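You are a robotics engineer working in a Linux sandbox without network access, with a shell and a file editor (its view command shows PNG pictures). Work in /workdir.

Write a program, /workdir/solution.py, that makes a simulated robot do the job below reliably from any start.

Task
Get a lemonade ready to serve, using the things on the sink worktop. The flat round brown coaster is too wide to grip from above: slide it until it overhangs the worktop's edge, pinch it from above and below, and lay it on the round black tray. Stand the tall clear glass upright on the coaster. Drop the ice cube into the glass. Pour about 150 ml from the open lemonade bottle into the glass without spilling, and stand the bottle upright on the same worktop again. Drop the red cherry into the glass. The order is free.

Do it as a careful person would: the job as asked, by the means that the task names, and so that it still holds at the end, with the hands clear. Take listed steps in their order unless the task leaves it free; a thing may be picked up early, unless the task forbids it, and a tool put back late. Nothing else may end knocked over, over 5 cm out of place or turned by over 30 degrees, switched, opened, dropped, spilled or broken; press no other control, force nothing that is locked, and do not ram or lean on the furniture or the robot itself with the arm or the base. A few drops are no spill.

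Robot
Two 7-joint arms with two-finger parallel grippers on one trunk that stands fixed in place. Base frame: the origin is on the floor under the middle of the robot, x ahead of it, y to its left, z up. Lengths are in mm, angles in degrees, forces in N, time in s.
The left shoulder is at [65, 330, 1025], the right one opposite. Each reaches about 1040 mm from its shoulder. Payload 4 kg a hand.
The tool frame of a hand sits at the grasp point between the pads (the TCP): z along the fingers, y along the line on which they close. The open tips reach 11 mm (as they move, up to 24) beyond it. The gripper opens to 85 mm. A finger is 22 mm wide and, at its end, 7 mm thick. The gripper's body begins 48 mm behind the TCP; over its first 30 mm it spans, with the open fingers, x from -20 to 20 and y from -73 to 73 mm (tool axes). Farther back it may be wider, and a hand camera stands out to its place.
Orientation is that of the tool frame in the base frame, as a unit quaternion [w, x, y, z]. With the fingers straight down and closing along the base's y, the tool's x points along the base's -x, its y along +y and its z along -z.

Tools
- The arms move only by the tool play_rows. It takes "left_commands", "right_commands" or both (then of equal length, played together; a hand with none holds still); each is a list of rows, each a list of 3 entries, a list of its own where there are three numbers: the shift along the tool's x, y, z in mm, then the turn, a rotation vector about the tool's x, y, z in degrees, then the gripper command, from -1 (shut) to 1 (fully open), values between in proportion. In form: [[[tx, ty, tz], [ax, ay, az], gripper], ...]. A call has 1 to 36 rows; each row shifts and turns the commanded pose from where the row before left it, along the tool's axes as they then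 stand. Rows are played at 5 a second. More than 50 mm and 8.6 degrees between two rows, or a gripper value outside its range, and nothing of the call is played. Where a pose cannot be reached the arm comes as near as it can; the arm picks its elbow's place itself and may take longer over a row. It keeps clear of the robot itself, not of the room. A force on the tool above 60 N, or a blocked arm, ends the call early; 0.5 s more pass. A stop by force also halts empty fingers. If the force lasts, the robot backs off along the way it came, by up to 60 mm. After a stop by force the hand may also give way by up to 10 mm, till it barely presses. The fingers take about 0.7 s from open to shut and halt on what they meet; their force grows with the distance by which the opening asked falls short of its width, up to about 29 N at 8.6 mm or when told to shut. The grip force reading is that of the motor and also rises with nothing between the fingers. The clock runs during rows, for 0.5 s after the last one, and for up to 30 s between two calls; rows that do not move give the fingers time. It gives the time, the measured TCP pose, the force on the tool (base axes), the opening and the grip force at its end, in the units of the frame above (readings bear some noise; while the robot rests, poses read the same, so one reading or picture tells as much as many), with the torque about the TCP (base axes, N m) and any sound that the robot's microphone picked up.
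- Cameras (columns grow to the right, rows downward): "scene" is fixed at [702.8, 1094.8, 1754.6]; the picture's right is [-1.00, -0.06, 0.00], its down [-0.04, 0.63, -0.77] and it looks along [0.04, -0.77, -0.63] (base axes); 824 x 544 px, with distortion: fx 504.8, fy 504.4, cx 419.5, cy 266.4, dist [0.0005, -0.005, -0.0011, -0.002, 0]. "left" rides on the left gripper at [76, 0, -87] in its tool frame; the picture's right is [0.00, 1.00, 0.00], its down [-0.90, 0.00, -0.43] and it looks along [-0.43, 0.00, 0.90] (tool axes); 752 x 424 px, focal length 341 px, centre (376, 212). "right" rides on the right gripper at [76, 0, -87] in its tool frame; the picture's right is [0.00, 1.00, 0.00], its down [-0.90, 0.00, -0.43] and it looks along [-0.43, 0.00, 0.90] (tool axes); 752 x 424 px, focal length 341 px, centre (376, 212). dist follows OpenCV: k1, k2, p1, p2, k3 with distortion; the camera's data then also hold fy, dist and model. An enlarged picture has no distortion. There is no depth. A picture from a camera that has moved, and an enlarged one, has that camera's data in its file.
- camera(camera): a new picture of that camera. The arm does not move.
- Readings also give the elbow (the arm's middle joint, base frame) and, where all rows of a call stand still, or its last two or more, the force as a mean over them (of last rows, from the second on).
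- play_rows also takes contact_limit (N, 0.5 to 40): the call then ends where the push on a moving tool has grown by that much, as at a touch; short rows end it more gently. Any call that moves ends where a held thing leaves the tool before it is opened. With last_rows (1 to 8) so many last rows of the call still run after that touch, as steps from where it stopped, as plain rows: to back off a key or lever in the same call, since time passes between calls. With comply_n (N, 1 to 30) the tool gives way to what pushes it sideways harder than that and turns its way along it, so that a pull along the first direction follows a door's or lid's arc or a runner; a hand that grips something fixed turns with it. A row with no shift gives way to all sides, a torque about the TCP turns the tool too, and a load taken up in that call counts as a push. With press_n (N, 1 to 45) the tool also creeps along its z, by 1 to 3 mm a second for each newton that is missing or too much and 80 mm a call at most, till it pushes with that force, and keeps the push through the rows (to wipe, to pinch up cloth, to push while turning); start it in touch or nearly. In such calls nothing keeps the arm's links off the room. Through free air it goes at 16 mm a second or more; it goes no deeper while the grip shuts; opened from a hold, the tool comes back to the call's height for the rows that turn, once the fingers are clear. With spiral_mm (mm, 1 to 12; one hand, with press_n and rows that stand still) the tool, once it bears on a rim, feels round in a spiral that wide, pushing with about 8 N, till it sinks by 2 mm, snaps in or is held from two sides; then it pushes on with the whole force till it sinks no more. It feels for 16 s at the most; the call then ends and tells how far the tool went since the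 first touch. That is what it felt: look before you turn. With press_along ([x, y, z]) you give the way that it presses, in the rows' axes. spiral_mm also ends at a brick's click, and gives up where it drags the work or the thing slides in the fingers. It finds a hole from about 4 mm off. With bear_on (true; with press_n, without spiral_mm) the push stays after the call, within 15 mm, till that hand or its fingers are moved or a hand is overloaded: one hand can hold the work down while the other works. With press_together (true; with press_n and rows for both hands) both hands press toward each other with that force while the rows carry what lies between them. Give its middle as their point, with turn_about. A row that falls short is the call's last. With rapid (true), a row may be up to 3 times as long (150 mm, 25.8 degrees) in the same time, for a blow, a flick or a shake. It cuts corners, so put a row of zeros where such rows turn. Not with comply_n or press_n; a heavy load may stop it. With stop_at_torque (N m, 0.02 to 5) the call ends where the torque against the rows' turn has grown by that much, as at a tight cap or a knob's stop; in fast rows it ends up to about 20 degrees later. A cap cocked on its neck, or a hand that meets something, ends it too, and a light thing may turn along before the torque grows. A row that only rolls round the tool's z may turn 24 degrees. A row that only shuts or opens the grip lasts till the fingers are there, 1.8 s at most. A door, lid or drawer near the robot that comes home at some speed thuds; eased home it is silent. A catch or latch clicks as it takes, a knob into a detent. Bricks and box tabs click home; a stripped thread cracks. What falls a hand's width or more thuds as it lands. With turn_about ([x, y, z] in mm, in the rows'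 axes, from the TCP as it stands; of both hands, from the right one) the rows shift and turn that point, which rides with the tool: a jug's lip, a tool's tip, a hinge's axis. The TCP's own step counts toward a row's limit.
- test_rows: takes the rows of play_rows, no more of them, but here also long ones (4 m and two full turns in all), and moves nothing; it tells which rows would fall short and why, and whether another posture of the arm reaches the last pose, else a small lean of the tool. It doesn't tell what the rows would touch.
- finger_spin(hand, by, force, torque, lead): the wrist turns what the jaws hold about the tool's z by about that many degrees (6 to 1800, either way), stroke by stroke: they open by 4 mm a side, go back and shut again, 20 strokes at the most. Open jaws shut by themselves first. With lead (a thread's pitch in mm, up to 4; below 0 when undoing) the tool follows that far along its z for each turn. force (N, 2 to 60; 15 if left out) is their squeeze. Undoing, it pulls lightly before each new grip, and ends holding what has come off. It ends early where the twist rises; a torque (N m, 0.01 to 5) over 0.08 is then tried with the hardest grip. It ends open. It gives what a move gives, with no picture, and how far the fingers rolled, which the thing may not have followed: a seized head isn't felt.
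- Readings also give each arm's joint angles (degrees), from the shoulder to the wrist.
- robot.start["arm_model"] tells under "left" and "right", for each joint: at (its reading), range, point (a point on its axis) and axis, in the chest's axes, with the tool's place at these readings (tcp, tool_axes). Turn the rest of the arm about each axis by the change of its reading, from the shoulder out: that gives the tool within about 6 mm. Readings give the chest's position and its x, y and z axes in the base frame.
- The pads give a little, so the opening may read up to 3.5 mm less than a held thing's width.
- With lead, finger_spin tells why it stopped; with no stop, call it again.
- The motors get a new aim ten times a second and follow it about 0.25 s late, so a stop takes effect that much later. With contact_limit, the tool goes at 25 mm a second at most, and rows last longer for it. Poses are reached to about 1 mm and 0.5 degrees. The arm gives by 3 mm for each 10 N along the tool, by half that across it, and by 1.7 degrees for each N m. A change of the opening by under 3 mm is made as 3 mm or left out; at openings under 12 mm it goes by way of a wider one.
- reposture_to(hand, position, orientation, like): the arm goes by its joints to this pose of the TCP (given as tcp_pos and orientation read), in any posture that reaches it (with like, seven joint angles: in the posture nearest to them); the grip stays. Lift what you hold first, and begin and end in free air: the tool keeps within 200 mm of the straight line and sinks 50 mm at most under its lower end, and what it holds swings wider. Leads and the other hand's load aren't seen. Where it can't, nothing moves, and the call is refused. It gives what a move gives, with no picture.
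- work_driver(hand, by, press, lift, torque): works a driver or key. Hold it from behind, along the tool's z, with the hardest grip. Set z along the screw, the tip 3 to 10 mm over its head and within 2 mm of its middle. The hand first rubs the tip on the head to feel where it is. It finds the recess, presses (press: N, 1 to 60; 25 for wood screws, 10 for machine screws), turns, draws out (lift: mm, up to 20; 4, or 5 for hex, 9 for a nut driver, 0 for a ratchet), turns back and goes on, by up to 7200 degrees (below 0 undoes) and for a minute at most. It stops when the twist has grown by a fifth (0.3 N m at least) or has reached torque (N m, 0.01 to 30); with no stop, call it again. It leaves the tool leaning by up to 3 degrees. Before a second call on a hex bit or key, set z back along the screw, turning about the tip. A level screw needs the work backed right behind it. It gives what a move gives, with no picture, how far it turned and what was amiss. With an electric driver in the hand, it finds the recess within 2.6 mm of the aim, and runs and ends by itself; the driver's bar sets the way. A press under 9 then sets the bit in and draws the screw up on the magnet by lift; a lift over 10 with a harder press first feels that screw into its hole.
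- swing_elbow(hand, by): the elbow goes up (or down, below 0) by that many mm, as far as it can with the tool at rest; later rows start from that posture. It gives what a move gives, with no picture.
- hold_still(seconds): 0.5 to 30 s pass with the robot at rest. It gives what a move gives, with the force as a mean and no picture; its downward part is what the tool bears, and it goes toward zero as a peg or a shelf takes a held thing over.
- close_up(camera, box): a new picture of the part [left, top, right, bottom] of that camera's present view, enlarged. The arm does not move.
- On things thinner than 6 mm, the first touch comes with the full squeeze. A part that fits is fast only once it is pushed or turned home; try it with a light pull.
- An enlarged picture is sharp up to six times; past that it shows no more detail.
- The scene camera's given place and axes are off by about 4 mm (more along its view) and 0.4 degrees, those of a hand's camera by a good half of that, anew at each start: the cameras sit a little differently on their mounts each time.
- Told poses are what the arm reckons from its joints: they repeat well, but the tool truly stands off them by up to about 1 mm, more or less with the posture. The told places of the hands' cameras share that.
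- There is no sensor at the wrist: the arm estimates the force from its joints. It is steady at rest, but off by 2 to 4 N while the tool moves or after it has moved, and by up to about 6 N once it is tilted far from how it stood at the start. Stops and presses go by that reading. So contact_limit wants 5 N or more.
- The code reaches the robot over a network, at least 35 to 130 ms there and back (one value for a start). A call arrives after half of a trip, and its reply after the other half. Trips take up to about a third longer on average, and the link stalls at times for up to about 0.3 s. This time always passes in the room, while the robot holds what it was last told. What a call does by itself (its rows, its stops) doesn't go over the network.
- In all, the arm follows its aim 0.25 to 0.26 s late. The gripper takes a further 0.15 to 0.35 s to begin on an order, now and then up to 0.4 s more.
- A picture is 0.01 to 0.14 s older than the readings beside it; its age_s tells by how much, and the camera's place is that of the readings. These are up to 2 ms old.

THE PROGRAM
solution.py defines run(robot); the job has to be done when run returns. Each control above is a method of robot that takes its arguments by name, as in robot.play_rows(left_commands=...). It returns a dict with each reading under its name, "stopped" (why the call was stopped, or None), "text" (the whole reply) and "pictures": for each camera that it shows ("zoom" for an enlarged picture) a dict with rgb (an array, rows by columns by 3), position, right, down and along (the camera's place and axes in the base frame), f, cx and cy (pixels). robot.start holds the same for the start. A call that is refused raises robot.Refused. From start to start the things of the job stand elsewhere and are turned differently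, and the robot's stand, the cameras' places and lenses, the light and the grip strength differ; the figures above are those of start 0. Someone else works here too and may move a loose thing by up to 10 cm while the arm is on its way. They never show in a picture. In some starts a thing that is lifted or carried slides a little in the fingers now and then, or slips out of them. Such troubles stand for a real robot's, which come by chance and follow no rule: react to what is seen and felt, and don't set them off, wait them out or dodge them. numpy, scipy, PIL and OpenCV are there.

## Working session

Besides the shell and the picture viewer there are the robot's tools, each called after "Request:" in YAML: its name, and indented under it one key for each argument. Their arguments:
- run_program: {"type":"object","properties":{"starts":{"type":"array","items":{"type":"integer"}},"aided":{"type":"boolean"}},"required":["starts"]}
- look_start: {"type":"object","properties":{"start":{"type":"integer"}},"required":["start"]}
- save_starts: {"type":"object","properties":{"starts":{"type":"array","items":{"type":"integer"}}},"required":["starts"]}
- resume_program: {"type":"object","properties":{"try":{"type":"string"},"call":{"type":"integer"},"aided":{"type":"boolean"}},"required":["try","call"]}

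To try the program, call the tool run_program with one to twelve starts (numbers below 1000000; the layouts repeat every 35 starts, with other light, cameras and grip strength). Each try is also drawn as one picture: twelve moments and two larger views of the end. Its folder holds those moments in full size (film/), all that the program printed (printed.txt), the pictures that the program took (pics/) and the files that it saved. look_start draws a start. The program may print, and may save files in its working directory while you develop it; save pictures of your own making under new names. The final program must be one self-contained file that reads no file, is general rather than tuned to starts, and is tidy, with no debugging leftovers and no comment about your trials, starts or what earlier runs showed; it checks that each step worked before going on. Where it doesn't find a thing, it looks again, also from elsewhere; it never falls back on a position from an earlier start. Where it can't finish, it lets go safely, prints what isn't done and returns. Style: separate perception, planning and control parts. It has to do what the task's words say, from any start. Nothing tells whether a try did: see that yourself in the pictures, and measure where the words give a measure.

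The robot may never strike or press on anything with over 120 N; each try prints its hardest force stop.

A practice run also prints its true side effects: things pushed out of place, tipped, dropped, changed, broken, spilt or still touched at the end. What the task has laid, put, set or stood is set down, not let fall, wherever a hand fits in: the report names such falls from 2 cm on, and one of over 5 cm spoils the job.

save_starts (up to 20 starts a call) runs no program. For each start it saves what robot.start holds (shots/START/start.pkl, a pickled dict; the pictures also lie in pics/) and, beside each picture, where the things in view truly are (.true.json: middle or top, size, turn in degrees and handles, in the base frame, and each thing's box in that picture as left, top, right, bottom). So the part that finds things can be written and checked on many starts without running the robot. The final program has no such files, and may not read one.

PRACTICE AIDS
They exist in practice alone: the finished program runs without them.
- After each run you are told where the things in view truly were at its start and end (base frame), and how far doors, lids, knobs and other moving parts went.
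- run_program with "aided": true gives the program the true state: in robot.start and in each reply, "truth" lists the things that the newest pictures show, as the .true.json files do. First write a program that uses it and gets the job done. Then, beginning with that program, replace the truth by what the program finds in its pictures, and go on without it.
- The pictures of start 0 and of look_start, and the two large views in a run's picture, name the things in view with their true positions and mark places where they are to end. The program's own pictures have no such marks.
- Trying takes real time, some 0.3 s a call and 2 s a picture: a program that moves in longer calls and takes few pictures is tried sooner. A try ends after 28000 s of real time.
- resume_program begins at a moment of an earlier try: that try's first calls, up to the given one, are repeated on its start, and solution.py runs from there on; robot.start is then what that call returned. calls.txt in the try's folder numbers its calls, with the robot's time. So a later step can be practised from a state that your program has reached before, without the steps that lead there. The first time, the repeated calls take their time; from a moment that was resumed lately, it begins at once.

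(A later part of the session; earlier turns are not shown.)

```bash
cd /workdir && cat src/34_moves.py src/40_control.py
```

```text
def sighting(target, R, below, distance):
    """The pose with axes R whose camera has the target at this distance, so many degrees under the fingers' line."""
    ray = np.array([-np.sin(np.radians(below)), 0.0, np.cos(np.radians(below))])
    return holding(EYE + distance * ray, target, R)


def lowest_corner(opening, pitch):
    """In the tool frame: the middle of the fingertips' lower edge, for a hand that is pitched down."""
    return np.array([-11.0 if pitch < 90 else 0.0, 0.0, fingertip(opening)])


def pad_point(opening, pitch, height):
    """In the tool frame: the point that lies so high over the fingertips' lower edge, and best within the pads."""
    inward, p = np.interp(pitch, (50, 70, 90), (0.7 * height, 0.85 * height, 11.0)), np.radians(pitch)
    return np.array([inward - 11.0, 0.0, fingertip(opening) - (height - inward * np.cos(p)) / np.sin(p)])


def station(side, arm):
    """A plan that has an idle hand out of the other arm's way."""
    outward = 55.0 if side == "left" else -55.0
    pose = Pose(arm.shoulder + heading(outward) * 400 + UP * 245, aim(outward, 70))
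    return Plan(side, (pose,), (arm.postures_for([pose])[0],), legs=(Leg([pose]),))


@dataclass
class Tilt:
    """Poses of the hand that tip the bottle about its lip over the glass."""
    hold: Hold
    glass: np.ndarray
    azimuth: float     # where the hand points
    sense: float       # +1 tips the bottle's mouth to the hand's right

    ANGLES = (0, 30, 45, 60, 75, 90, 110)
    SHORT = (100, 40, 10, 6, 4, 4, 4)          # of the lip, before the middle of the glass
    ABOVE = (140, 110, 75, 38, 24, 20, 20)     # of the lip, over the rim

    @property
    def flow(self):
        return heading(self.azimuth - 90 * self.sense)

    def lip(self, angle):
        short, above = np.interp(angle, self.ANGLES, self.SHORT), np.interp(angle, self.ANGLES, self.ABOVE)
        return self.glass - self.flow * short + UP * (GLASS_HEIGHT + above)

    def pose(self, angle):
        lip = UP * BOTTLE_HEIGHT + heading(self.hold.azimuth - 90 * self.sense) * (MOUTH_RADIUS - 2)
        R = turn(heading(self.azimuth), self.sense * angle) @ self.hold.level(self.azimuth)
        return holding(self.hold.point(lip), self.lip(angle), R)

    def poses(self, begin, end):
        between = [angle for angle in self.ANGLES if min(begin, end) < angle < max(begin, end)]
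        return [self.pose(angle) for angle in sorted(between, reverse=end < begin) + [end]]


class Dosing:
    """Decides how the bottle is tipped, from the amounts that are seen in the glass after each step."""

    YIELD, WEIR = 25.0, 15.0    # ml that a degree frees; ml that flow in a step at one degree over the brim

    def __init__(self, amount):
        self.amount, self.gain = amount, 0.0

    def note(self, amount):
        self.amount, self.gain = amount, float(np.clip(amount - self.amount, 0.0, 18.0))

    def is_enough(self):
        """Whether the stream that is still under way makes up what is missing."""
        return self.amount + 0.7 * self.gain >= SERVING

    def step(self):
        """Degrees by which to tip on, for a flow that dwindles as the glass fills."""
        wanted = float(np.clip((SERVING - self.amount) / 3, 4.0, 12.0))
        return wanted / self.YIELD + 0.6 * (wanted - self.gain) / self.WEIR


class Moves:
    """The ways in which each thing can be handled. A stage yields the legs that might follow a plan."""

    TOP_GRASPS = (  # the pitch; that of the look before, and its sight line, oblique because steel glares from above
        (40, 40, 12), (50, 50, 4), (90, 90, 38), (82, 82, 44), (68, 50, 4), (90, 50, 4))
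    FORK_OPENING, PINCH_OPENING, LAY_OPENING = 55.0, 50.0, 26.0
    RESTS_INSIDE = 15.0    # of the coaster's middle, behind the worktop's edge
    LIFT = 66.0            # of a carried thing's foot: it clears the tray's rim even if the thing slides a little

    def __init__(self, arms, world):
        self.arms, self.world = arms, world

    def azimuths(self, side, place, widest, step):
        """Directions in which a hand may point at a place, with their turn from the arm's own."""
        outward = azimuth_of(place - self.arms[side].shoulder)
        return [(outward + swing, abs(swing)) for swing in np.arange(-widest, widest + 1, step)]

    def reach_cost(self, side, place):
        return apart(place, self.arms[side].shoulder) / 400

    # ---- a free hand ----

    def views(self, target, azimuth, elevation, distance):
        """Poses from which the camera sees a target, as nearly as they may in this direction."""
        def stage(plan):
            for swing, nearer, below in itertools.product(range(-45, 46, 15), (1.0, 0.85, 1.2), (20, 10)):
                pose = sighting(target, aim(azimuth + swing, elevation - below), below, distance * nearer)
                yield Leg([pose], abs(swing) / 15 + abs(1 - nearer) * 6 + (below < 20) * 0.5
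                          + self.reach_cost(plan.side, target))
        return stage

    @staticmethod
    def transits(goal):
        """Ways to a pose: straight, or up, across and down."""
        def stage(plan):
            now = plan.poses[-1]
            yield Leg([goal])
            for height in (1130.0, 1210.0, 1290.0):
                over = [pose.at_height(max(height, pose.p[2])) for pose in (now, goal)]
                yield Leg(over + [goal], height / 2000)
                yield Leg([over[0], Pose(over[1].p, now.R), over[1], goal], 0.2 + height / 2000)
        return stage

    def heights(self, pose):
        """Poses in free air near this one, at which the arm can change its posture."""
        def stage(plan):
            inward = unit(vec(self.arms[plan.side].shoulder - pose.p, 0.0))
            for pull, height, lean in itertools.product((0, 80, 160, 240, -80), (1270, 1210, 1130), (0, 25)):
                high = Pose(pose.p + inward * pull, turn(np.cross(UP, inward), lean) @ pose.R)
                deep = max(0.0, self.world.worktop.coordinates(high.p)[0] - 150)
                yield Leg([high.at_height(max(height, pose.p[2]))],
                          abs(pull) / 200 + deep / 100 + (1270 - height) / 60 + lean / 15)
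        return stage

    # ---- the coaster ----

    def forks(self, slant):
        """Two fingertips are stood behind the coaster, to draw it to the edge at this slant."""
        place, azimuth = self.world.places["coaster"], self.world.worktop.azimuth + slant
        seated = np.sqrt(COASTER_RADIUS ** 2 - (self.FORK_OPENING / 2) ** 2)

        def stage(plan):
            for pitch in (75, 88, 60, 50):
                start = holding(lowest_corner(self.FORK_OPENING, pitch),
                                place + heading(azimuth) * (seated + 20) + UP * 1.5, aim(azimuth, pitch))
                touching = start.moved(-heading(azimuth) * (20 - 4.5 / np.tan(np.radians(pitch))))
                poses = [start.moved(-heading(azimuth) * back + UP * rise)
                         for back, rise in ((130, 130), (70, 60), (0, 25), (0, 0))]
                yield Leg(poses, abs(pitch - 75) / 30 + abs(slant) / 30 + self.reach_cost(plan.side, place),
                          self.FORK_OPENING, ("coaster",), takes=Hold.of("coaster", place, touching), looks=3)
        return stage

    def draws(self, plan):
        now, worktop = plan.poses[-1], self.world.worktop
        pull = -heading(plan.hold.azimuth)
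        inside = worktop.coordinates(now.place(plan.hold.foot))[0]
        end = now.moved(pull * (inside - self.RESTS_INSIDE) / (-pull @ heading(worktop.azimuth)))
        from_corner = worktop.coordinates(end.place(plan.hold.foot))[1] - worktop.right_end
        if from_corner > 28:
            yield Leg([end], max(0.0, 75 - from_corner) / 30, self.FORK_OPENING, carries=plan.hold)

    def leaves(self, plan):
        ahead = heading(plan.hold.azimuth)
        clear = plan.poses[-1].moved(ahead * 8)
        yield Leg([clear, clear.moved(UP * 30), clear.moved(UP * 110 - ahead * 50)], 0.0, self.FORK_OPENING,
                  ("coaster",))

    def pinches(self, plan):
        """A level hand takes the overhang by its faces, with the lower finger clear of the worktop."""
        place, worktop = self.world.places["coaster"], self.world.worktop
        inside = worktop.coordinates(place)[0]
        for slant, roll in itertools.product(range(-50, 51, 10), (90, -90)):
            a = np.radians(slant)
            short = max(24.0, (inside + 5 + 11 * abs(np.sin(a))) / np.cos(a))
            if short < COASTER_RADIUS - 10:
                azimuth = worktop.azimuth + slant
                pinch = holding(UP * fingertip(0), place + UP * COASTER_THICKNESS / 2 - heading(azimuth) * short,
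                                aim(azimuth, 0, roll))
                before = pinch.backed(45)
                yield Leg([before.moved(UP * 120), before, pinch], short / 12 + self.reach_cost(plan.side, place),
                          self.PINCH_OPENING, ("coaster",), takes=Hold.of("coaster", place, pinch), looks=1)

    def lays(self, plan):
        """The coaster comes down on the tray with its far edge first."""
        hold, now, goal = plan.hold, plan.poses[-1], self.world.places["tray"] + UP * TRAY_FLOOR
        far_edge = hold.point(heading(hold.azimuth) * COASTER_RADIUS)
        for (azimuth, swing), lift in itertools.product(self.azimuths(plan.side, goal, 60, 15), (80, 200)):
            R = turn(heading(azimuth + 90), 40) @ hold.level(azimuth)
            down = holding(far_edge, goal + heading(azimuth) * COASTER_RADIUS + UP * 3, R)
            yield Leg([now.moved(UP * lift), down.moved(UP * (lift - 15) - heading(azimuth) * 50), down],
                      swing / 60 + lift / 400, COASTER_THICKNESS, carries=hold)

    def lowerings(self, plan):
        """The open lower finger takes the coaster's near edge down to the tray and slips out."""
        now = plan.poses[-1]
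        ahead = unit(vec(now.R[:, 2], 0.0))
        far_edge = now.place(plan.hold.point(heading(plan.hold.azimuth) * COASTER_RADIUS))
        under = np.array([0.0, -np.sign(now.R[2, 1]) * (self.LAY_OPENING / 2 + 7), fingertip(self.LAY_OPENING)])
        low = holding(under, vec(far_edge - ahead * 90, self.world.places["tray"][2] + TRAY_FLOOR + 5), now.R)
        out = low.moved(-ahead * 20)
        yield Leg([low, out, out.moved(-ahead * 40 + UP * 110)], 0.0, self.LAY_OPENING, ("coaster",))

    # ---- glass and bottle ----

    def side_grasps(self, name):
        place = self.world.places[name]
        styles, rise = {"glass": (((10, 88), (25, 98), (40, 115)), 0),
                        "bottle": (((0, 100), (12, 100), (20, 100)), 65)}[name]

        def stage(plan):
            for (azimuth, swing), (pitch, height) in itertools.product(self.azimuths(plan.side, place, 75, 15), styles):
                grasp = Pose(place + UP * height, aim(azimuth, pitch))
                poses = [grasp.backed(back).moved(UP * rise * share)
                         for back, share in ((150, 1), (90, 1), (66, 0.5), (44, 0), (22, 0), (0, 0))]
                yield Leg(poses, swing / 60 + pitch / 30 + self.reach_cost(plan.side, place),
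                          ignore=(name,), takes=Hold.of(name, place, grasp), looks=5)
        return stage

    def detours(self, side, start, end):
        """Ways between two poses, with a cost for each: straight, nearer to the robot, or high up."""
        yield [start, end], 0.0
        shoulder = self.arms[side].shoulder
        for share, pull in itertools.product((0.15, 0.5), (100, 190)):
            between = start.toward(end, [share])[0]
            yield [start, between.moved(unit(vec(shoulder - between.p, 0.0)) * pull), end], 0.2 + pull / 400
        yield [start, start.moved(UP * 140), end.at_height(start.p[2] + 140), end], 1.5

    def lifted(self, plan):
        """The pose above the plan's last one in which the load's foot is at carrying height or more."""
        now = plan.poses[-1]
        return now.moved(UP * max(0.0, self.world.worktop.height + self.LIFT - now.place(plan.hold.foot)[2]))

    def carries(self, goal, halts=False):
        """The thing stays upright and is stood at the goal. It may halt where the camera sees the goal past it."""
        def stage(plan):
            hold, start = plan.hold, self.lifted(plan)
            for azimuth, swing in self.azimuths(plan.side, goal, 60, 20):
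                down = holding(hold.foot, goal, hold.level(azimuth))
                over = holding(hold.foot, vec(goal, self.world.worktop.height + self.LIFT), down.R)
                aside = heading(azimuth + 90) * np.copysign(160, (start.p - goal) @ heading(azimuth + 90))
                halt = over.moved(aside - heading(azimuth) * 150) if halts else over
                for way, cost in self.detours(plan.side, start, halt):
                    yield Leg(way + [over, down], cost + swing / 60, WIDTHS[hold.name], ("coaster",), hold)
        return stage

    @staticmethod
    def releases(plan):
        clear = plan.poses[-1].backed(85)
        rise = 65 if plan.hold.name == "bottle" else 10
        yield Leg([clear, clear.backed(45).moved(UP * rise)], ignore=(plan.hold.name,))

    def pour_starts(self, plan):
        """The bottle is brought beside the glass, so that it will pour toward the other arm."""
        glass, start = self.world.places["glass"], self.lifted(plan)
        for azimuth, swing in self.azimuths(plan.side, glass, 45, 15):
            tilt = Tilt(plan.hold, glass, azimuth, 1.0 if plan.side == "left" else -1.0)
            for way, cost in self.detours(plan.side, start, tilt.pose(0)):
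                yield Leg(way, cost + swing / 60, 2 * BOTTLE_RADIUS, carries=plan.hold, tilt=tilt)

    @staticmethod
    def pours(plan):
        tilt = plan.legs[-1].tilt
        yield Leg(tilt.poses(0, tilt.ANGLES[-1]), 0.0, 2 * BOTTLE_RADIUS, carries=plan.hold, tilt=tilt)

    def watches(self, tilt):
        """The other hand looks into the glass from the side, across the stream."""
        target = tilt.glass + UP * 75

        def stage(plan):
            for slant, distance in itertools.product(range(20, 161, 10), (290, 340, 400)):
                azimuth = tilt.azimuth + tilt.sense * slant
                pose = holding(EYE, target - heading(azimuth) * distance + UP * 195, aim(azimuth, 0))
                yield Leg([pose], abs(slant - 50) / 30 + distance / 100)
        return stage

    # ---- ice and cherry ----

    def top_grasps(self, name):
        place, width = self.world.places[name], WIDTHS[name]
        middle = place + UP * SHAPES[name][0][1] / 2

        def stage(plan):
            outward = azimuth_of(place - self.arms[plan.side].shoulder)
            azimuths = [(azimuth, swing / 90) for azimuth, swing in self.azimuths(plan.side, place, 120, 20)]
            if name == "ice":
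                azimuths = [(self.world.ice_yaw + quarter + off,
                             abs(off) / 10 + abs(wrap(self.world.ice_yaw + quarter + off - outward)) / 90)
                            for quarter in range(0, 360, 90) for off in (0, -12, 12, -26, 26)]
            for (azimuth, cost), (pitch, view_pitch, below) in itertools.product(azimuths, self.TOP_GRASPS):
                grasp = holding(pad_point(width, pitch, middle[2] - place[2] - 2.0), middle, aim(azimuth, pitch))
                poses = [sighting(middle, aim(azimuth, view_pitch), below, distance) for distance in (260, 190)]
                cost += (pitch - view_pitch) / 60 + self.reach_cost(plan.side, place)
                cost += abs(pitch - 50) / 80 if name == "ice" else (90 - pitch) / 15
                for room, margin, tight in ((36, MARGIN, 0.0), (20, MARGIN, 0.7), (11, 0.0, 2.5)):
                    yield Leg(poses + [grasp.backed(45), grasp], cost + tight, width + room, (name, "coaster"),
                              takes=Hold.of(name, place, grasp), margin=margin)
        return stage

    def drops(self, plan):
        """The thing is brought to where the camera sees the glass's floor, then near the glass and over its mouth."""
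        hold, start, glass = plan.hold, self.lifted(plan), self.world.places["glass"]
        middle = hold.point(UP * SHAPES[hold.name][0][1] / 2)
        taken = np.degrees(np.arcsin(-hold.upright[2, 2]))
        for (azimuth, swing), pitch in itertools.product(self.azimuths(plan.side, glass, 60, 20), (30, 40, 50, 65)):
            view = sighting(glass + UP * 30, aim(azimuth, 23), 22, 320)
            over = holding(middle, glass + UP * (GLASS_HEIGHT + 24), aim(azimuth, pitch))
            near = over.moved(-heading(azimuth) * 75 + UP * 15)
            high = [pose.at_height(near.p[2] + 80) for pose in (start, view)]
            for way, more in ([start], 0.0), ([start, high[0]], 0.4), ([start, *high], 0.8):
                yield Leg(way + [view, near, over], swing / 60 + abs(pitch - taken) / 60 + more, WIDTHS[hold.name],
                          ("coaster",), hold, margin=0.0 if more else MARGIN)

    # ---- free places ----

    def free_places(self, name, near):
        """Places on the worktop where a thing would stand well apart from the others, nearest first."""
        worktop = self.world.worktop
        places = np.array([worktop.at(inward, leftward) for inward in range(80, 420, 40)
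                           for leftward in range(-600, 600, 40)])
        room = np.minimum(self.world.gap_to_things(places, (name,)), worktop.margin(places) + 30)
        room = np.minimum(room, gap_to_cylinder(places, self.world.places["tray"], TRAY_RADIUS, TRAY_RIM) + 30)
        return sorted(places[room > 100], key=lambda place: apart(place, near))


# ======================================================================
# Control
# ======================================================================

FAST, STEADY, SLOW, CREEP = (45.0, 8.0), (24.0, 4.5), (12.0, 3.0), (2.5, 1.0)   # mm and degrees a row
ROWS_A_CALL = 36
GRIPS = {  # the openings asked in turn, and the widths that the thing may then have; the soft cherry is eased into
    "coaster": ((0.0,), 3, 10), "glass": ((0.0,), 56, 68), "bottle": ((0.0,), 52, 70), "ice": ((0.0,), 21, 30),
    "cherry": ((28.0, 22.0, 17.7), 14, 23)}


class Trouble(Exception):
    """A step did not go as planned."""


class Link:
    """The calls to the robot, and its latest readings."""

    def __init__(self, robot):
        self.robot, self.readings = robot, robot.start

    @property
    def clock(self):
        return self.readings["clock"]

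    def call(self, tool, **arguments):
        try:
            reply = getattr(self.robot, tool)(**arguments)
        except self.robot.Refused as refusal:
            raise Trouble(f"{tool} was refused: {refusal}") from refusal
        if "left_tcp_pos" in reply:
            self.readings = reply
        return reply


class Hand:
    """One arm with its gripper and its camera."""

    def __init__(self, link, side):
        self.link, self.side = link, side
        self.opening, self.hold = OPEN, None
        self.goal, self.settles_at = None, -1.0
        self.lens = Picture(link.readings["pictures"][side]).in_frame(self.measured)
        self.eye = find_eye(self.lens)

    def reading(self, name):
        return self.link.readings[f"{self.side}_{name}"]

    @property
    def measured(self):
        w, x, y, z = self.reading("orientation")
        return Pose(np.array(self.reading("tcp_pos"), float), Rotation.from_quat([x, y, z, w]).as_matrix())

    @property
    def pose(self):
        """Where the hand comes to rest: the readings show that only a while after a move."""
        return self.goal if self.link.clock < self.settles_at else self.measured

    @property
    def posture(self):
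        return np.array(self.reading("joint angles"), float)

    @property
    def width(self):
        return float(np.clip(self.reading("gripper_width"), 0.0, OPEN))

    @property
    def state(self):
        """The hand as it is now, as the beginning of a plan."""
        return Plan(self.side, (self.pose,), (self.posture,), self.hold)

    def has(self, name):
        _, low, high = GRIPS[name]
        return low <= self.width <= high and self.reading("finger_force") > 0.8

    def rows(self, poses):
        """The rows that lead through these poses, the first of which is where the hand stands."""
        return [[a.local(b.p).tolist(), rotation_vector(a.R.T @ b.R).tolist(), 2 * self.opening / OPEN - 1]
                for a, b in zip(poses, poses[1:])]

    def play(self, poses, **options):
        """Plays a row for each step between the poses; gives the reason if the hand was stopped."""
        for begin in range(0, len(poses) - 1, ROWS_A_CALL):
            part, self.settles_at = poses[begin:begin + ROWS_A_CALL + 1], -1.0
            stopped = self.link.call("play_rows", **{f"{self.side}_commands": self.rows(part)}, **options)["stopped"]
            if stopped or (self.hold and not self.has(self.hold.name)):
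                return stopped or "its load is gone"
            distance, angle = self.measured.gap(part[-1])
            if distance > 10 or angle > 4:
                return f"it fell short by {distance:.0f} mm and {angle:.0f} degrees"
            self.goal, self.settles_at = part[-1], self.link.clock + 0.8
        return None

    def can_follow(self, poses):
        reply = self.link.call("test_rows", **{f"{self.side}_commands": self.rows([self.pose, *poses])})
        return "fall short" not in reply["text"]

    def move(self, poses, pace=FAST):
        """Goes through the poses in straight lines, and makes sure of the arrival and of the load."""
        passed = [self.pose]
        for pose in poses:
            if max(passed[-1].gap(pose)) > 0.7:
                passed += sweep([passed[-1], pose], *pace)
        stopped = self.play(passed[1:])
        if stopped:
            raise Trouble(f"the {self.side} hand was stopped: {stopped}")

    def carry(self, poses):
        """Like move, but makes sure first that the load has come up."""
        self.move(poses[:1], STEADY)
        self.move(poses[1:], STEADY)

    def nudge(self, pose):
        """Plays at least one row toward a pose, however near it is."""
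        stopped = self.play(sweep([self.pose, pose], *SLOW))
        if stopped:
            raise Trouble(f"the {self.side} hand was stopped: {stopped}")

    def feel(self, pose, force=7.0):
        """Creeps toward a pose until something is touched; tells whether something was."""
        touched = self.play(sweep([self.pose, pose], *CREEP), contact_limit=force)
        if self.hold and not self.has(self.hold.name):
            raise Trouble(f"the {self.hold.name} has left the {self.side} hand")
        return bool(touched)

    def swing(self, pose, posture):
        x, y, z, w = Rotation.from_matrix(pose.R).as_quat().tolist()
        self.settles_at = -1.0
        stopped = self.link.call("reposture_to", hand=self.side, position=pose.p.tolist(),
                                 orientation=[w, x, y, z], like=posture.tolist())["stopped"]
        if stopped:
            raise Trouble(f"the {self.side} arm was stopped: {stopped}")

    def open_to(self, opening):
        self.opening, self.hold = float(min(opening, OPEN)), None
        self.play([self.pose] * 2)

    def take(self, hold):
        """Shuts the fingers and makes sure that the thing is between them."""
        wide = self.opening
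        for opening in GRIPS[hold.name][0]:
            self.open_to(opening)
        if not self.has(hold.name):
            width = self.width
            self.open_to(wide)
            raise Trouble(f"the fingers shut to {width:.0f} mm and did not hold the {hold.name}")
        self.hold = hold

    def picture(self, around=None):
        """The camera's whole view, or the part of it around some points, enlarged."""
        if around is None:
            data = self.link.call("camera", camera=self.side)["pictures"][self.side]
        else:
            box = self.lens.box_around(self.pose.local(around))
            data = self.link.call("close_up", camera=self.side, box=box)["pictures"]["zoom"]
        pose, fingers = self.measured, [finger_parts(self.width, side) for side in (1, -1)]
        hidden = [np.vstack(pair) for parts in fingers for pair in zip(parts, parts[1:3])]
        hidden += [np.vstack([parts[2], parts[2] - UP * 25]) for parts in fingers]
        return Picture({**data, "position": pose.place(self.eye)}, [pose.place(part) for part in hidden])
```

```bash
cd /workdir && cat src/50_job.py src/52_look.py src/53_pouring.py src/54_steps.py
```

```text
# ======================================================================
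# The job
# ======================================================================

class Changed(Trouble):
    """Something is not where the plan had it, so that a new plan is needed."""


class Lost(Trouble):
    """A thing is not seen where it was looked for."""

    def __init__(self, name):
        super().__init__(f"the {name} is not in sight")
        self.name = name


class Crew:
    """Both hands, with what they know of the room: moves them about and keeps that knowledge fresh."""

    def __init__(self, robot):
        start = robot.start
        self.link = Link(robot)
        self.hands = {side: Hand(self.link, side) for side in SIDES}
        self.arms = {side: Arm(start["arm_model"][side], start["chest position"], start["chest axes"])
                     for side in SIDES}
        self.stations = {side: station(side, self.arms[side]) for side in SIDES}
        self.world, self.setbacks = None, 0

    def holder(self, name):
        return next((hand for hand in self.hands.values() if hand.hold and hand.hold.name == name), None)

    def planner(self, **bystanders):
        """A planner that takes an idle arm to be at its station, unless postures are given for it."""
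        return Planner(self.arms, self.world,
                       {side: bystanders.get(side, [hand.posture] if hand.hold else self.stations[side].postures)
                        for side, hand in self.hands.items()}, float(np.clip(self.setbacks - 1, 0, 4)) / 2)

    def present_planner(self):
        return self.planner(**{side: [hand.posture] for side, hand in self.hands.items()})

    def onward(self, hand, *stages):
        """The best plan that goes on from where the hand is, and that the robot can follow."""
        for plan in self.present_planner().onward(hand.state, *stages)[:6]:
            if hand.can_follow(plan.poses[1:]):
                return plan
        raise Trouble(f"the {hand.side} hand has no way to go on")

    # ---- moving a free hand ----

    def travel(self, plan):
        """Brings a hand to the plan's first pose, in a posture that suits the plan; tells whether there was a way."""
        hand, planner = self.hands[plan.side], self.present_planner()
        hand.move(planner.escape(hand.state, hand.width), STEADY)
        hand.opening = plan.legs[0].opening
        way = planner.direct_way(hand.state, plan)
        arrived = way is not None and hand.can_follow([*way, *plan.poses[1:]])
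        if arrived:
            hand.move(way)
            if planner.suits(hand.state, plan):
                return True
        found = planner.way_with_swing(hand.state, plan)
        if found:
            up, down = found
            hand.move(up.poses[1:])
            hand.swing(down.poses[0], down.postures[0])
            hand.move(down.poses[1:])
        return arrived or found is not None

    def stand_by(self, side):
        hand, plan = self.hands[side], self.stations[side]
        if not hand.hold and hand.pose.gap(plan.poses[0])[0] > 20 and not self.travel(plan):
            raise Trouble(f"the {side} hand cannot get out of the way")

    def begin(self, plans, what):
        """Brings a hand to the beginning of the first plan that the robot can follow."""
        firsts = list({id(plan.legs[0]): plan.legs[0] for plan in plans}.values())
        for alike in ([plan for plan in plans if plan.legs[0] is leg] for leg in firsts[:5]):
            hand = self.hands[alike[0].side]
            self.stand_by(OTHER[hand.side])
            if self.travel(alike[0]):
                for plan in alike:
                    if hand.can_follow(plan.poses):
                        return plan
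        raise Trouble(f"no way was found to {what}")

    # ---- looking ----

    SURVEYS = (  # inward and leftward of the point looked at, slant toward the middle, elevation, distance
        [(inward, 350 * side, slant * -side, elevation, distance) for side in (1, -1) for
         inward, slant, elevation, distance in ((160, -35, 57, 530), (390, -20, 42, 660), (390, 20, 42, 660),
                                                (160, 35, 57, 530))],
        [(inward, leftward, slant, 50, 560) for leftward in (-480, -200, 200, 480)
         for inward, slant in ((130, -25), (400, 25))])

    def view(self, target, slant, elevation, distance):
        """Brings the camera of a free hand to see a target; gives that hand, or None if it cannot get there."""
        planner = self.planner()
        stage = planner.moves.views(target, self.world.worktop.azimuth + slant, elevation, distance)
        try:
            plans = planner.by_either_hand(stage, sides=[side for side in SIDES if not self.hands[side].hold])
            return self.hands[self.begin(plans, "look there").side]
        except Trouble:
            return None

    def tour(self, views):
        """Pictures of the worktop from these views."""
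        pictures = []
        for inward, leftward, *sight in views:
            target = self.world.worktop.at(inward, leftward)
            hand = self.view(target, *sight)
            if hand:
                pictures += [hand.picture(), hand.picture(target + np.vstack([circle(230, 12), circle(130, 12) + UP * 160]))]
        return pictures

    def glance(self):
        """A first idea of the room, from all three cameras as they stand."""
        scene = Picture(self.link.call("camera", camera="scene")["pictures"]["scene"])
        return find_room([scene] + [hand.picture() for hand in self.hands.values()])

    def survey(self):
        """Finds the worktop and everything on it, from more sides while something is missing."""
        found, pictures = self.glance() or self.glance(), []
        if found is None:
            raise Lost("tray")
        for views in self.SURVEYS:
            self.world = unexplored(found)
            pictures += self.tour(views)
            self.world = found = find_all(pictures) or found
            if all(name in self.world.places or self.search(name, pictures) for name in WIDTHS):
                break

    def inspect(self, name, place, slants):
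        """Looks around a place from close by, till the thing is seen plainly or from two sides; tells whether."""
        height, others, hints = SHAPES[name][-1][1], self.world.with_place(name, None), []
        for slant in slants:
            hand = self.view(place + UP * height / 2, slant, 48, 260 + height + 200 * (name == "tray"))
            if hand:
                pictures = [hand.picture(), hand.picture(place + corners((-55, 55), (-55, 55), (0, height)))]
                found = sightings(others, name, pictures, place)[0]
                if found.score >= SEEN[name]:
                    plain = found.score >= SEEN[name] + 0.12 and apart(found.place, place) < 30
                    if plain or any(apart(found.place, hint) < 10 for hint in hints):
                        self.world = noted(self.world, name, found)
                        return True
                    place = found.place
                    hints.append(place)
        return False

    def search(self, name, pictures):
        """Inspects the places at which these pictures hint at a thing; tells whether it was found."""
        guesses = sightings(self.world, name, pictures)[:4]
        return any(self.inspect(name, guess.place, (20, -35, 0)) for guess in guesses)

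    def look_for(self, name, hand):
        """Finds a thing again near its last place, and notices what else was moved; gives the whole view."""
        around = self.world.places[name] + body_points(name) * [1.6, 1.6, 1.15]
        pictures = [hand.picture(), hand.picture(around)]
        held = [other.hold.name for other in self.hands.values() if other.hold]
        self.world = notice_moves(self.world, pictures, but=(name, *held))
        found = find_near(self.world, name, pictures)
        if found is None:
            raise Lost(name)
        self.world = noted(self.world, name, found)
        return pictures[0]

    def relocate(self, name):
        """Looks for a lost thing from other sides, and then all over the worktop; tells whether it was found."""
        if name in self.world.places and self.inspect(name, self.world.places[name], (0, -45, 45, 20)):
            return True
        known, pictures = self.world if name == "tray" else self.world.with_place(name, None), []
        for views in self.SURVEYS:
            self.world = unexplored(known)
            pictures += self.tour(views)
            self.world = known
            if self.search(name, pictures):
                return True
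        return False


class Pouring:
    """One hand tips the bottle while the other one's camera watches the bottle's neck and the level."""

    RESTING, STEEPEST = 60.0, Tilt.ANGLES[-1]    # degrees

    def __init__(self, hand, watcher, tilt, glass, amount, displaced):
        """amount, displaced: the ml of lemonade in the glass, and those that ice and cherry take up."""
        self.hand, self.watcher, self.tilt, self.glass = hand, watcher, tilt, glass
        self.amount, self.displaced = amount, displaced
        self.angle, self.gauge = 0.0, None

    def tip_to(self, angle, pace=STEADY):
        poses, self.angle = self.tilt.poses(self.angle, angle), angle
        self.hand.move(poses, pace)

    def follow_neck(self, picture, sideways):
        """Notices it if the bottle has slid in the fingers."""
        hold = self.hand.hold
        found = find_neck(picture, self.hand.measured, hold, sideways)
        if found.score > 0.4 and np.linalg.norm(found.place) > 3:
            self.hand.hold = replace(hold, foot=hold.point(found.place))
            self.tilt = replace(self.tilt, hold=self.hand.hold)

    def look(self):
        return self.watcher.picture(self.glass + corners((-45, 45), (-45, 45), (0, GLASS_HEIGHT + 65)))

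    def measure(self):
        """Reads the amount in the glass; tells whether a surface was seen."""
        picture = self.look()
        self.follow_neck(picture, 0)
        filled = self.gauge.read(picture)
        if filled is not None:
            self.amount = max(0.0, filled - self.displaced)
        return filled is not None

    def stream(self):
        """Tips the bottle step by step until enough is in the glass, or the level cannot be followed."""
        dosing, blind = Dosing(self.amount), 0
        while not dosing.is_enough() and blind < 3 and self.angle < self.STEEPEST:
            self.angle += 0.0 if blind else dosing.step()
            self.hand.nudge(self.tilt.pose(self.angle))
            if self.measure():
                dosing.note(self.amount)
                blind = 0
            elif self.gauge.has_risen or self.angle > 92:
                blind += 1

    def serve(self):
        """Pours, lets the foam settle, and tops up what is then missing."""
        for angle in (0.0, 45.0):
            self.tip_to(angle)
            self.follow_neck(self.watcher.picture(self.tilt.lip(angle) + corners(*[(-75, 75)] * 3)), 20)
        self.tip_to(self.RESTING, SLOW)
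        self.gauge = Gauge(self.look(), self.glass, self.amount and self.amount + self.displaced)
        begin = self.RESTING
        for _ in range(4):
            self.tip_to(begin, SLOW)
            self.stream()
            begin = self.angle - 1.5
            self.tip_to(self.RESTING)
            self.hand.link.call("hold_still", seconds=8)
            if self.measure() and self.amount > SERVING - 7:
                return


class Job(Crew):
    """The steps of the job."""

    def __init__(self, robot):
        super().__init__(robot)
        self.poured = 0.0

    def place_of(self, name):
        if name not in self.world.places:
            raise Lost(name)
        return self.world.places[name]

    def plans_for(self, name, plan_step):
        """Plans for a step with a thing; the glass or the bottle is first stood aside if it is in the way."""
        plans = plan_step(self.planner())
        aside = [] if plans else self.planner().make_room(plan_step, name)
        if aside:
            hold, down = aside[0].hold, aside[0].legs[1].poses[-1]
            self.stand(self.take_upright(hold.name, aside), down.place(hold.foot))
            raise Changed(f"the {hold.name} was in the way")
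        return plans

    def approach(self, name, plans):
        """Brings a hand near a thing, looking at it on the way; gives the hand and the rest of its leg."""
        plan, planned = self.begin(plans, f"take the {name}"), self.world
        hand, leg, shift = self.hands[plan.side], plan.legs[0], np.zeros(3)
        for pose in leg.poses[:leg.looks]:
            hand.move([pose.moved(shift)], STEADY)
            self.look_for(name, hand)
            shift = self.world.places[name] - planned.places[name]
            turned = abs(wrap(self.world.ice_yaw - planned.ice_yaw, 90)) if name == "ice" else 0.0
            room = self.present_planner().judge.hand_gap(hand.side, [p.moved(shift) for p in leg.poses], leg)
            if np.linalg.norm(shift) > 15 or turned > 10 or room < -3:
                raise Changed(f"the {name} or something near it is not where it was")
        return hand, replace(leg, poses=[pose.moved(shift) for pose in leg.poses[leg.looks:]])

    def shift_of(self, name, hand, planned):
        """Looks at the thing to which a hand is bringing something; gives how far it is off the planned place."""
        self.look_for(name, hand)
        if apart(planned, self.world.places[name]) > 15:
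            raise Changed(f"the {name} is not where it was")
        return self.world.places[name] - planned

    # ---- the coaster ----

    def draw_coaster_to_edge(self):
        hand, leg = self.approach("coaster", self.plans_for("coaster", Planner.push))
        start = leg.poses[-1]
        hand.move([start.moved(UP * 10)], SLOW)
        touched = hand.feel(start.moved(-UP * 12), 6.0)
        rise = hand.pose.p[2] - start.p[2]
        if not touched or rise > 3.0:
            raise Trouble("the fingertips did not come down on the worktop")
        hand.move([start.moved(UP * (rise + 1.8))], CREEP)
        moves = self.planner().moves
        drawn = next(moves.draws(replace(hand.state, hold=leg.takes)), None)
        if drawn is None:
            raise Changed("the coaster would come too near the worktop's corner")
        hand.move(drawn.poses, SLOW)
        self.world = self.world.with_place("coaster", self.world.set_down("coaster", hand.pose.place(leg.takes.foot)))
        hand.move(next(moves.leaves(replace(hand.state, hold=leg.takes))).poses, STEADY)
        self.look_for("coaster", hand)

    def pinch_coaster(self):
        plans = self.planner().pinch()
        if not plans:
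            self.draw_coaster_to_edge()
            plans = self.planner().pinch()
        hand, leg = self.approach("coaster", plans)
        before, pinch = leg.poses
        hand.move([before, pinch.backed(16)], STEADY)
        if hand.feel(pinch):
            hand.move([hand.pose.backed(8)], SLOW)
        hand.take(Hold.of("coaster", self.world.places["coaster"], hand.pose))
        return hand

    def lay_coaster(self):
        hand = self.holder("coaster") or self.pinch_coaster()
        self.stand_by(OTHER[hand.side])
        moves = self.planner().moves
        carry, lowering = self.onward(hand, moves.lays, moves.lowerings).legs
        hand.carry(carry.poses[:-1])
        with suppress(Lost):
            self.shift_of("tray", hand, self.world.places["tray"])
        hand.move(carry.poses[-1:], SLOW)
        self.world = self.world.with_place("coaster", self.world.places["tray"] + UP * TRAY_FLOOR)
        hand.open_to(lowering.opening)
        hand.move(lowering.poses[:-1], (5.0, 1.0))
        hand.move(lowering.poses[-1:], STEADY)
        self.look_for("coaster", hand)

    # ---- glass and bottle ----

    def take_upright(self, name, plans):
        hand, leg = self.approach(name, plans)
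        hand.move(leg.poses, SLOW)
        hand.take(leg.takes)
        return hand

    def mind_slide(self, hand):
        """Looks at the glass in the hand; if it has slid down, it needs a new plan."""
        old, hand.hold = hand.hold, find_slide(hand.picture(), hand.measured, hand.hold)
        if np.linalg.norm(hand.hold.foot - old.foot) > 10:
            raise Changed(f"the {old.name} has slid in the fingers")

    def stand(self, hand, goal, base=None):
        """Stands the held thing at a place, or on a base that is looked at before and after."""
        self.stand_by(OTHER[hand.side])
        name, moves, shift = hand.hold.name, self.planner().moves, np.zeros(3)
        carry, release = self.onward(hand, moves.carries(goal, bool(base)), moves.releases).legs
        *way, over, down = carry.poses
        hand.carry(way)
        if base:
            self.mind_slide(hand)
            shift = self.shift_of(base, hand, self.world.places[base])
        hand.move([over.moved(shift)], STEADY)
        below = down.moved(shift - UP * 15)
        if not hand.feel(below) or (hand.pose.p[2] > down.p[2] + 8 and not hand.feel(below)):
            raise Trouble(f"the {name} met nothing to stand on")
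        self.world = self.world.with_place(name, goal + shift)
        hand.open_to(OPEN)
        hand.move([pose.moved(hand.pose.p - down.p) for pose in release.poses], STEADY)
        if base:
            self.look_for(base, hand)
        self.look_for(name, hand)

    def stand_glass(self):
        goal = self.world.places["coaster"] + UP * COASTER_THICKNESS
        hand = self.holder("glass") or self.take_upright(
            "glass", self.plans_for("glass", lambda planner: planner.shift("glass", goal, halts=True)))
        self.stand(hand, self.world.places["coaster"] + UP * COASTER_THICKNESS, "coaster")

    # ---- ice and cherry ----

    def take_small(self, name):
        hand, leg = self.approach(name, self.plans_for(name, lambda planner: planner.drop(name)))
        above, grasp = leg.poses
        hand.move([above], STEADY)
        if hand.feel(grasp):
            if hand.pose.gap(grasp)[0] > 6:
                raise Trouble(f"a finger came down on the {name}")
            hand.move([hand.pose.moved(UP * 3)], CREEP)
        hand.take(leg.takes)
        return hand

    def drop(self, name):
        hand = self.holder(name) or self.take_small(name)
        self.stand_by(OTHER[hand.side])
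        *way, view, near, over = self.onward(hand, self.planner().moves.drops).legs[0].poses
        glass = self.world.places["glass"]
        lower_part = glass + corners((-40, 40), (-40, 40), (0, 75))
        hand.carry([*way, view])
        self.shift_of("glass", hand, glass)
        before = hand.picture(lower_part)
        hand.move([near], STEADY)
        shift = self.shift_of("glass", hand, glass)
        hand.move([over.moved(shift)], SLOW)
        hand.open_to(hand.width + 18)
        self.world = self.world.with_place(name, glass + shift + UP * GLASS_FLOOR)
        hand.move([near, view], STEADY)
        if novelty(before, hand.picture(lower_part), glass) < 3.0:
            self.make_sure_of_drop(name)
        else:
            self.look_for("glass", hand)

    def make_sure_of_drop(self, name):
        """A thing that was let go over the glass but is not seen in it is there only if it is nowhere else."""
        inside = self.world.places[name]
        if not self.relocate(name):
            self.world = self.world.with_place(name, inside)
```

```bash
cd /workdir && cat src/56_pour.py dev/log.py dev/build.sh dev/ed.py; ls dev; ls -d tries/* 2>/dev/null | tail -30; ls
```

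```text
    # ---- the lemonade ----

    def post_watcher(self, hand):
        """Brings the other hand to where it will see this one pour."""
        planner = self.planner()
        for plan in planner.onward(hand.state, planner.moves.pour_starts, planner.moves.pours):
            watches = self.planner(**{hand.side: plan.postures}).by_either_hand(
                planner.moves.watches(plan.legs[-1].tilt), sides=[OTHER[hand.side]])
            with suppress(Trouble):
                return self.hands[self.begin(watches, "watch the glass").side]
        raise Trouble("no way was found to tip the bottle over the glass and watch it")

    def pour(self):
        hand = self.holder("bottle") or self.take_upright("bottle", self.plans_for("bottle", Planner.pour))
        watcher, glass = self.post_watcher(hand), self.world.places["glass"]
        with suppress(Lost):    # the arm with the bottle may still hide the glass
            self.shift_of("glass", watcher, glass)
        self.world = self.world.with_move("glass", glass)
        moves = self.planner().moves
        carry, _ = self.onward(hand, moves.pour_starts, moves.pours).legs
        hand.carry(carry.poses)
        shift = self.shift_of("glass", watcher, glass)
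        self.world = self.world.with_move("glass", glass + shift / 3)
        displaced = sum(volume for name, volume in DISPLACES.items() if self.lies(name, "glass", GLASS_RADIUS))
        pouring = Pouring(hand, watcher, replace(carry.tilt, glass=glass + shift / 3), glass + shift, self.poured,
                          displaced)
        try:
            pouring.serve()
        finally:
            self.poured = max(self.poured, pouring.amount)
            if hand.has("bottle"):
                pouring.tip_to(0.0)

    def stand_bottle(self):
        self.stand(self.holder("bottle"), self.world.places["bottle"])

    # ---- the whole job ----

    def steps(self):
        """What is to be done, the things that it needs, how to tell that it is done, and how to do it."""
        return [("lay the coaster on the tray", ("coaster",), lambda: self.lies("coaster", "tray", 110),
                 self.lay_coaster),
                ("stand the glass on the coaster", ("coaster", "glass"), lambda: self.lies("glass", "coaster", 14),
                 self.stand_glass),
                ("drop the ice into the glass", ("glass", "ice"), lambda: self.lies("ice", "glass", GLASS_RADIUS),
                 lambda: self.drop("ice")),
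                ("drop the cherry into the glass", ("glass", "cherry"),
                 lambda: self.lies("cherry", "glass", GLASS_RADIUS), lambda: self.drop("cherry")),
                ("pour the lemonade", ("glass", "bottle"), lambda: self.poured > SERVING - 15, self.pour),
                ("stand the bottle on the worktop", ("bottle",),
                 lambda: "bottle" in self.world.places and not self.holder("bottle"), self.stand_bottle)]

    def lies(self, name, base, within):
        return not self.holder(name) and self.world.rests_on(name, base, within)

    def recover(self, trouble):
        """Finds again what has slipped from a hand or gone out of sight; tells whether that worked."""
        lost = [trouble.name] if isinstance(trouble, Lost) else []
        for hand in self.hands.values():
            if hand.hold and not hand.has(hand.hold.name):
                name, below = hand.hold.name, hand.pose.place(hand.hold.foot)
                self.world = self.world.with_place(name, self.world.set_down(name, below))
                hand.open_to(WIDTHS[name] + 25)
                lost.append(name)
        return all(self.relocate(name) for name in lost)

    def put_back(self):
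        """Stands what a hand holds where it was taken, so that it can be taken anew."""
        for hand in self.hands.values():
            if hand.hold:
                self.stand(hand, self.place_of(hand.hold.name))

    def attempt(self, what, needs, is_done, do):
        for setbacks in range(12):
            if is_done():
                return True
            self.setbacks = setbacks
            try:
                for name in needs:
                    self.place_of(name)
                if setbacks % 4 == 3 and any(hand.hold for hand in self.hands.values()):
                    self.put_back()
                else:
                    do()
            except Trouble as trouble:
                print(f"While trying to {what}: {trouble}.")
                if not self.recover(trouble):
                    break
        return is_done()

    def let_go(self):
        """Sets down whatever is still held: where it was taken, or else straight below the hand."""
        with suppress(Trouble):
            self.put_back()
        for hand in self.hands.values():
            with suppress(Trouble):
                if hand.hold and hand.feel(hand.pose.at_height(self.world.worktop.height)):
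                    hand.open_to(OPEN)
                    hand.move([hand.pose.backed(85)], STEADY)

    def work(self):
        """Does the steps in turn; gives those that are not done."""
        steps = self.steps()
        try:
            self.survey()
        except Lost as trouble:
            print(f"The worktop was not found: {trouble}.")
            return [what for what, *_ in steps]
        for index, step in enumerate(steps):
            if not self.attempt(*step):
                self.let_go()
                if index < 2:
                    break
        return [what for what, _, is_done, _ in steps if not is_done()]


def run(robot):
    undone = Job(robot).work()
    print("Not done: " + "; ".join(undone) + "." if undone else "The lemonade is ready.")


# ---------------- dev tail: logging and dataset (perception is the real one) ----------------
import os, pickle, time, traceback
NAMES={'tray':'round tray','coaster':'coaster','glass':'tall glass','ice':'ice cube','bottle':'lemonade bottle','cherry':'cocktail cherry','cap':'lid','spray':'spray bottle','soap':'washing-up liquid','top':'right sink unit worktop'}
TRUE={};LOG=[];T0=time.time();CUR={'tag':'survey'};JOB=[None];EXTRA=[]
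import builtins,sys
FILE=[None];SHORT=[]
def print(*a,**k):
    if FILE[0] is None: FILE[0]=open('log.txt','w') if 'mock' not in os.getcwd() else sys.stdout
    builtins.print(*a,file=FILE[0] if 'mock' not in os.getcwd() else sys.stdout,flush=True)
    if str(a[0]).startswith('While'): SHORT.append(str(a[0])[16:110])
def slid():
    J=JOB[0];o=[]
    for h in J.hands.values() if J else ():
        if h.hold and h.hold.name in TRUE:
            n=h.hold.name;c=h.measured.place(h.hold.point(UP*SHAPES[n][-1][1]/2));o.append('%s%s t%s'%(n,np.round(TRUE[n]['centre']-c).astype(int).tolist(),TRUE[n]['tilt']))
    return ' '.join(o)
def note_truth(reply):
    for t in reply.get('truth',[]):
        for k,v in NAMES.items():
            if t['name']==v:
                if k!='top' and k in TRUE and np.linalg.norm(np.array(t['centre'])-TRUE[k]['centre'])>4 and not (JOB[0] and JOB[0].holder(k)):
                    print('      truth: %s %s -> %s tilt %s'%(k,TRUE[k]['centre'],t['centre'],t['tilt']))
                TRUE[k]=t
def true_foot(k):
    t=TRUE[k]; return vec(t['centre'],t['foot_top_z'][0] if k!='coaster' else t['centre'][2]-3)
def err(k): return np.round(JOB[0].world.places[k]-true_foot(k)).astype(int).tolist() if k in TRUE else np.round(JOB[0].world.places[k]).tolist()
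_call=Link.call
def call(self,tool,**kw):
    t=time.time()
    try: r=_call(self,tool,**kw)
    except Trouble as e:
        print('   REFUSED',tool,e); raise
    note_truth(r); dt=time.time()-t
    if tool in('play_rows','reposture_to','hold_still','swing_elbow'):
        side='left' if ('left_commands' in kw or kw.get('hand')=='left' or (tool=='hold_still' and JOB[0].hands['left'].hold)) else 'right';k=side+'_'
        rows=kw.get(k+'commands',[])
        extra=[l for l in r['text'].split('\n') if not l.startswith(('left_','right_','chest','clock','stops so far','head pan')) and 'joints allow' not in l]
        print(f"{time.time()-T0:5.0f}r {dt:4.1f} {r['clock']:6.1f} {side[0]} {tool[:4]}{len(rows):3d}",[round(x) for x in r[k+'tcp_pos']],'F',[round(x) for x in r[k+'wrist_force']],'w',r[k+'gripper_width'],round(r[k+'finger_force'],1),'q',[round(x) for x in r[k+'joint angles']],slid(),(r['stopped'] or '')[:110],str(extra or '')[:150])
    elif tool=='test_rows':
        if 'fall short' in r['text']: print('   test_rows:',r['text'][:200])
    else:
        p=next(iter(r['pictures'].values()));J=JOB[0]
        LOG.append(dict(tag=CUR['tag'],tool=tool,camera=kw['camera'],position=np.array(p['position']),f=p['f'],cx=p['cx'],truth={k:dict(v) for k,v in TRUE.items()},shown=[t['name'] for t in r.get('truth',[])],clock=self.clock,
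            hands={s:(h.measured.p,h.measured.R,h.width,h.hold.name if h.hold else None,h.posture) for s,h in J.hands.items()},eyes={s:h.eye for s,h in J.hands.items()},
            holds={s:(h.hold.foot,h.hold.upright) for s,h in J.hands.items() if h.hold},places=dict(J.world.places) if J.world else {},real=dt,**({'world':(tuple(vars(J.world.worktop).values()),J.world.clutter,J.world.ice_yaw)} if J.world else {}),**CUR.get('more',{})))
        print(f"{time.time()-T0:5.0f}r {dt:4.1f}        pic {len(LOG)-1} {tool} {kw['camera']} {CUR['tag']}")
    return r
Link.call=call
def wrap_(owner,name):
    def deco(f):
        old=getattr(owner,name) if owner else globals()[name]
        new=lambda *a,**k: f(old,*a,**k)
        setattr(owner,name,new) if owner else globals().__setitem__(name,new)
    return deco
@wrap_(None,'sightings')
def _(old,world,name,*a):
    F=old(world,name,*a);S=sorted(F,key=lambda s:-s.score);CUR['s_'+name]=' '.join('%.2f'%s.score for s in S[:1]+[s for s in S if apart(s.place,S[0].place)>15][:1]);return F
@wrap_(Crew,'look_for')
def _(old,self,name,hand):
    st=[f.name for f in traceback.extract_stack() if f.name not in('_','<lambda>','shift_of')];CUR['tag']=st[-1]+':'+name;was=dict(self.world.places)
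    try: return old(self,name,hand)
    finally: print('      look',len(LOG)-2,CUR['tag'],CUR.get('s_'+name),'err',err(name),*['MOVED %s %s err %s'%(k,np.round(v-was[k]),err(k)) for k,v in self.world.places.items() if apart(v,was[k])>15])
@wrap_(Crew,'inspect')
def _(old,self,name,place,slants):
    CUR['tag']='inspect:'+name;r=old(self,name,place,slants);print('      inspect',len(LOG)-2,name,np.round(place),r,CUR.get('s_'+name),err(name) if r else '');return r
@wrap_(Crew,'tour')
def _(old,self,views): CUR['tag']='survey'; return old(self,views)
@wrap_(Crew,'survey')
def _(old,self):
    old(self);w=self.world.worktop
    print('      survey',*['%s %s %s;'%(k,CUR.get('s_'+k,''),err(k)) for k in self.world.places],'top',np.round(w.origin),round(w.azimuth,1),w.right_end,w.left_end,'clutter',[np.round(w.coordinates(c[0])).tolist() for c in self.world.clutter],'eyes',[np.round(h.eye-EYE,1).tolist() for h in self.hands.values()])
@wrap_(None,'novelty')
def _(old,*a): v=old(*a);print('      novelty',len(LOG)-1,'%.1f'%v);return v
@wrap_(None,'find_slide')
def _(old,p,pose,hold): v=old(p,pose,hold);print('      slide',len(LOG)-1,np.round(v.foot-hold.foot),v is not hold);return v
@wrap_(None,'find_neck')
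def _(old,picture,pose,hold,sideways):
    s=old(picture,pose,hold,sideways);CUR['neck']='neck %.2f %s'%(s.score,np.round(s.place))
    if sideways: print('      ',len(LOG)-1,CUR['neck'])
    return s
@wrap_(Pouring,'look')
def _(old,self): CUR['tag']='level';CUR['more']=dict(angle=self.angle,glass=self.glass);return old(self)
@wrap_(Pouring,'serve')
def _(old,self): CUR['tag']='neck';CUR['pouring']=self;return old(self)
@wrap_(Pouring,'measure')
def _(old,self):
    r=old(self);print('      pour',len(LOG)-1,'t %.1f angle %.1f amount %.0f'%(self.hand.link.clock,self.angle,self.amount),r,CUR.get('neck'));return r
def run(robot):
    note_truth(robot.start)
    JOB[0]=job=Job(robot);end='crash'
    try: end=job.work();[f(job) for f in EXTRA]
    except Exception: SHORT.append(traceback.format_exc()[-400:]);print(traceback.format_exc())
    print('UNDONE',end);builtins.print('UNDONE',end,'ml %.0f'%job.poured,'clock %.0f'%job.link.clock,*SHORT[-6:],sep='; ')
    pickle.dump(LOG,open('log.pkl','wb'))
#!/bin/bash
cd /workdir; cat src/*.py "$@" > solution.py; python3 -m py_compile solution.py
def sub(f,a,b):
    f='/workdir/'+(f if '/' in f else __import__('glob').glob('src/%s*'%f,root_dir='/workdir')[0]);s=open(f).read(); assert s.count(a)>=1,(f,a); open(f,'w').write(s.replace(a,b,1))
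def cut(f,a,b,new):
    f='/workdir/'+(f if '/' in f else __import__('glob').glob('src/%s*'%f,root_dir='/workdir')[0]);s=open(f).read(); i=s.index(a); j=s.index(b,i) if b else len(s); open(f,'w').write(s[:i]+new+s[j:])
aid.py
build.sh
ds.py
ed.py
ev.sh
exp1.py
exp2.py
exp3.py
exp4.py
exp5.py
exp_base.py
lg.sh
log.py
m0.png
m1.png
m2.png
m3.png
ml.sh
mock.py
mon.sh
mont.py
par.sh
pr.sh
pv.py
replay.py
summ.py
sv.py
t_cal.py
t_cal2.py
t_cal3.py
t_crop.py
t_crop2.py
t_ice.py
t_ice3.py
t_ice4.py
t_ik.py
t_lev.py
t_lev2.py
t_lv.py
t_moment.py
t_near.py
t_neck.py
t_new.py
t_new2.py
t_ov.py
t_pat.py
t_plan.py
t_prof.py
t_rz.py
t_rz2.py
t_scene.py
t_slide.py
t_small.py
t_sur.py
t_sv1.py
t_tour.py
truth.py
util.py
v.png
__pycache__
dev
pics
runs
shots
solution.py
src
start0
```

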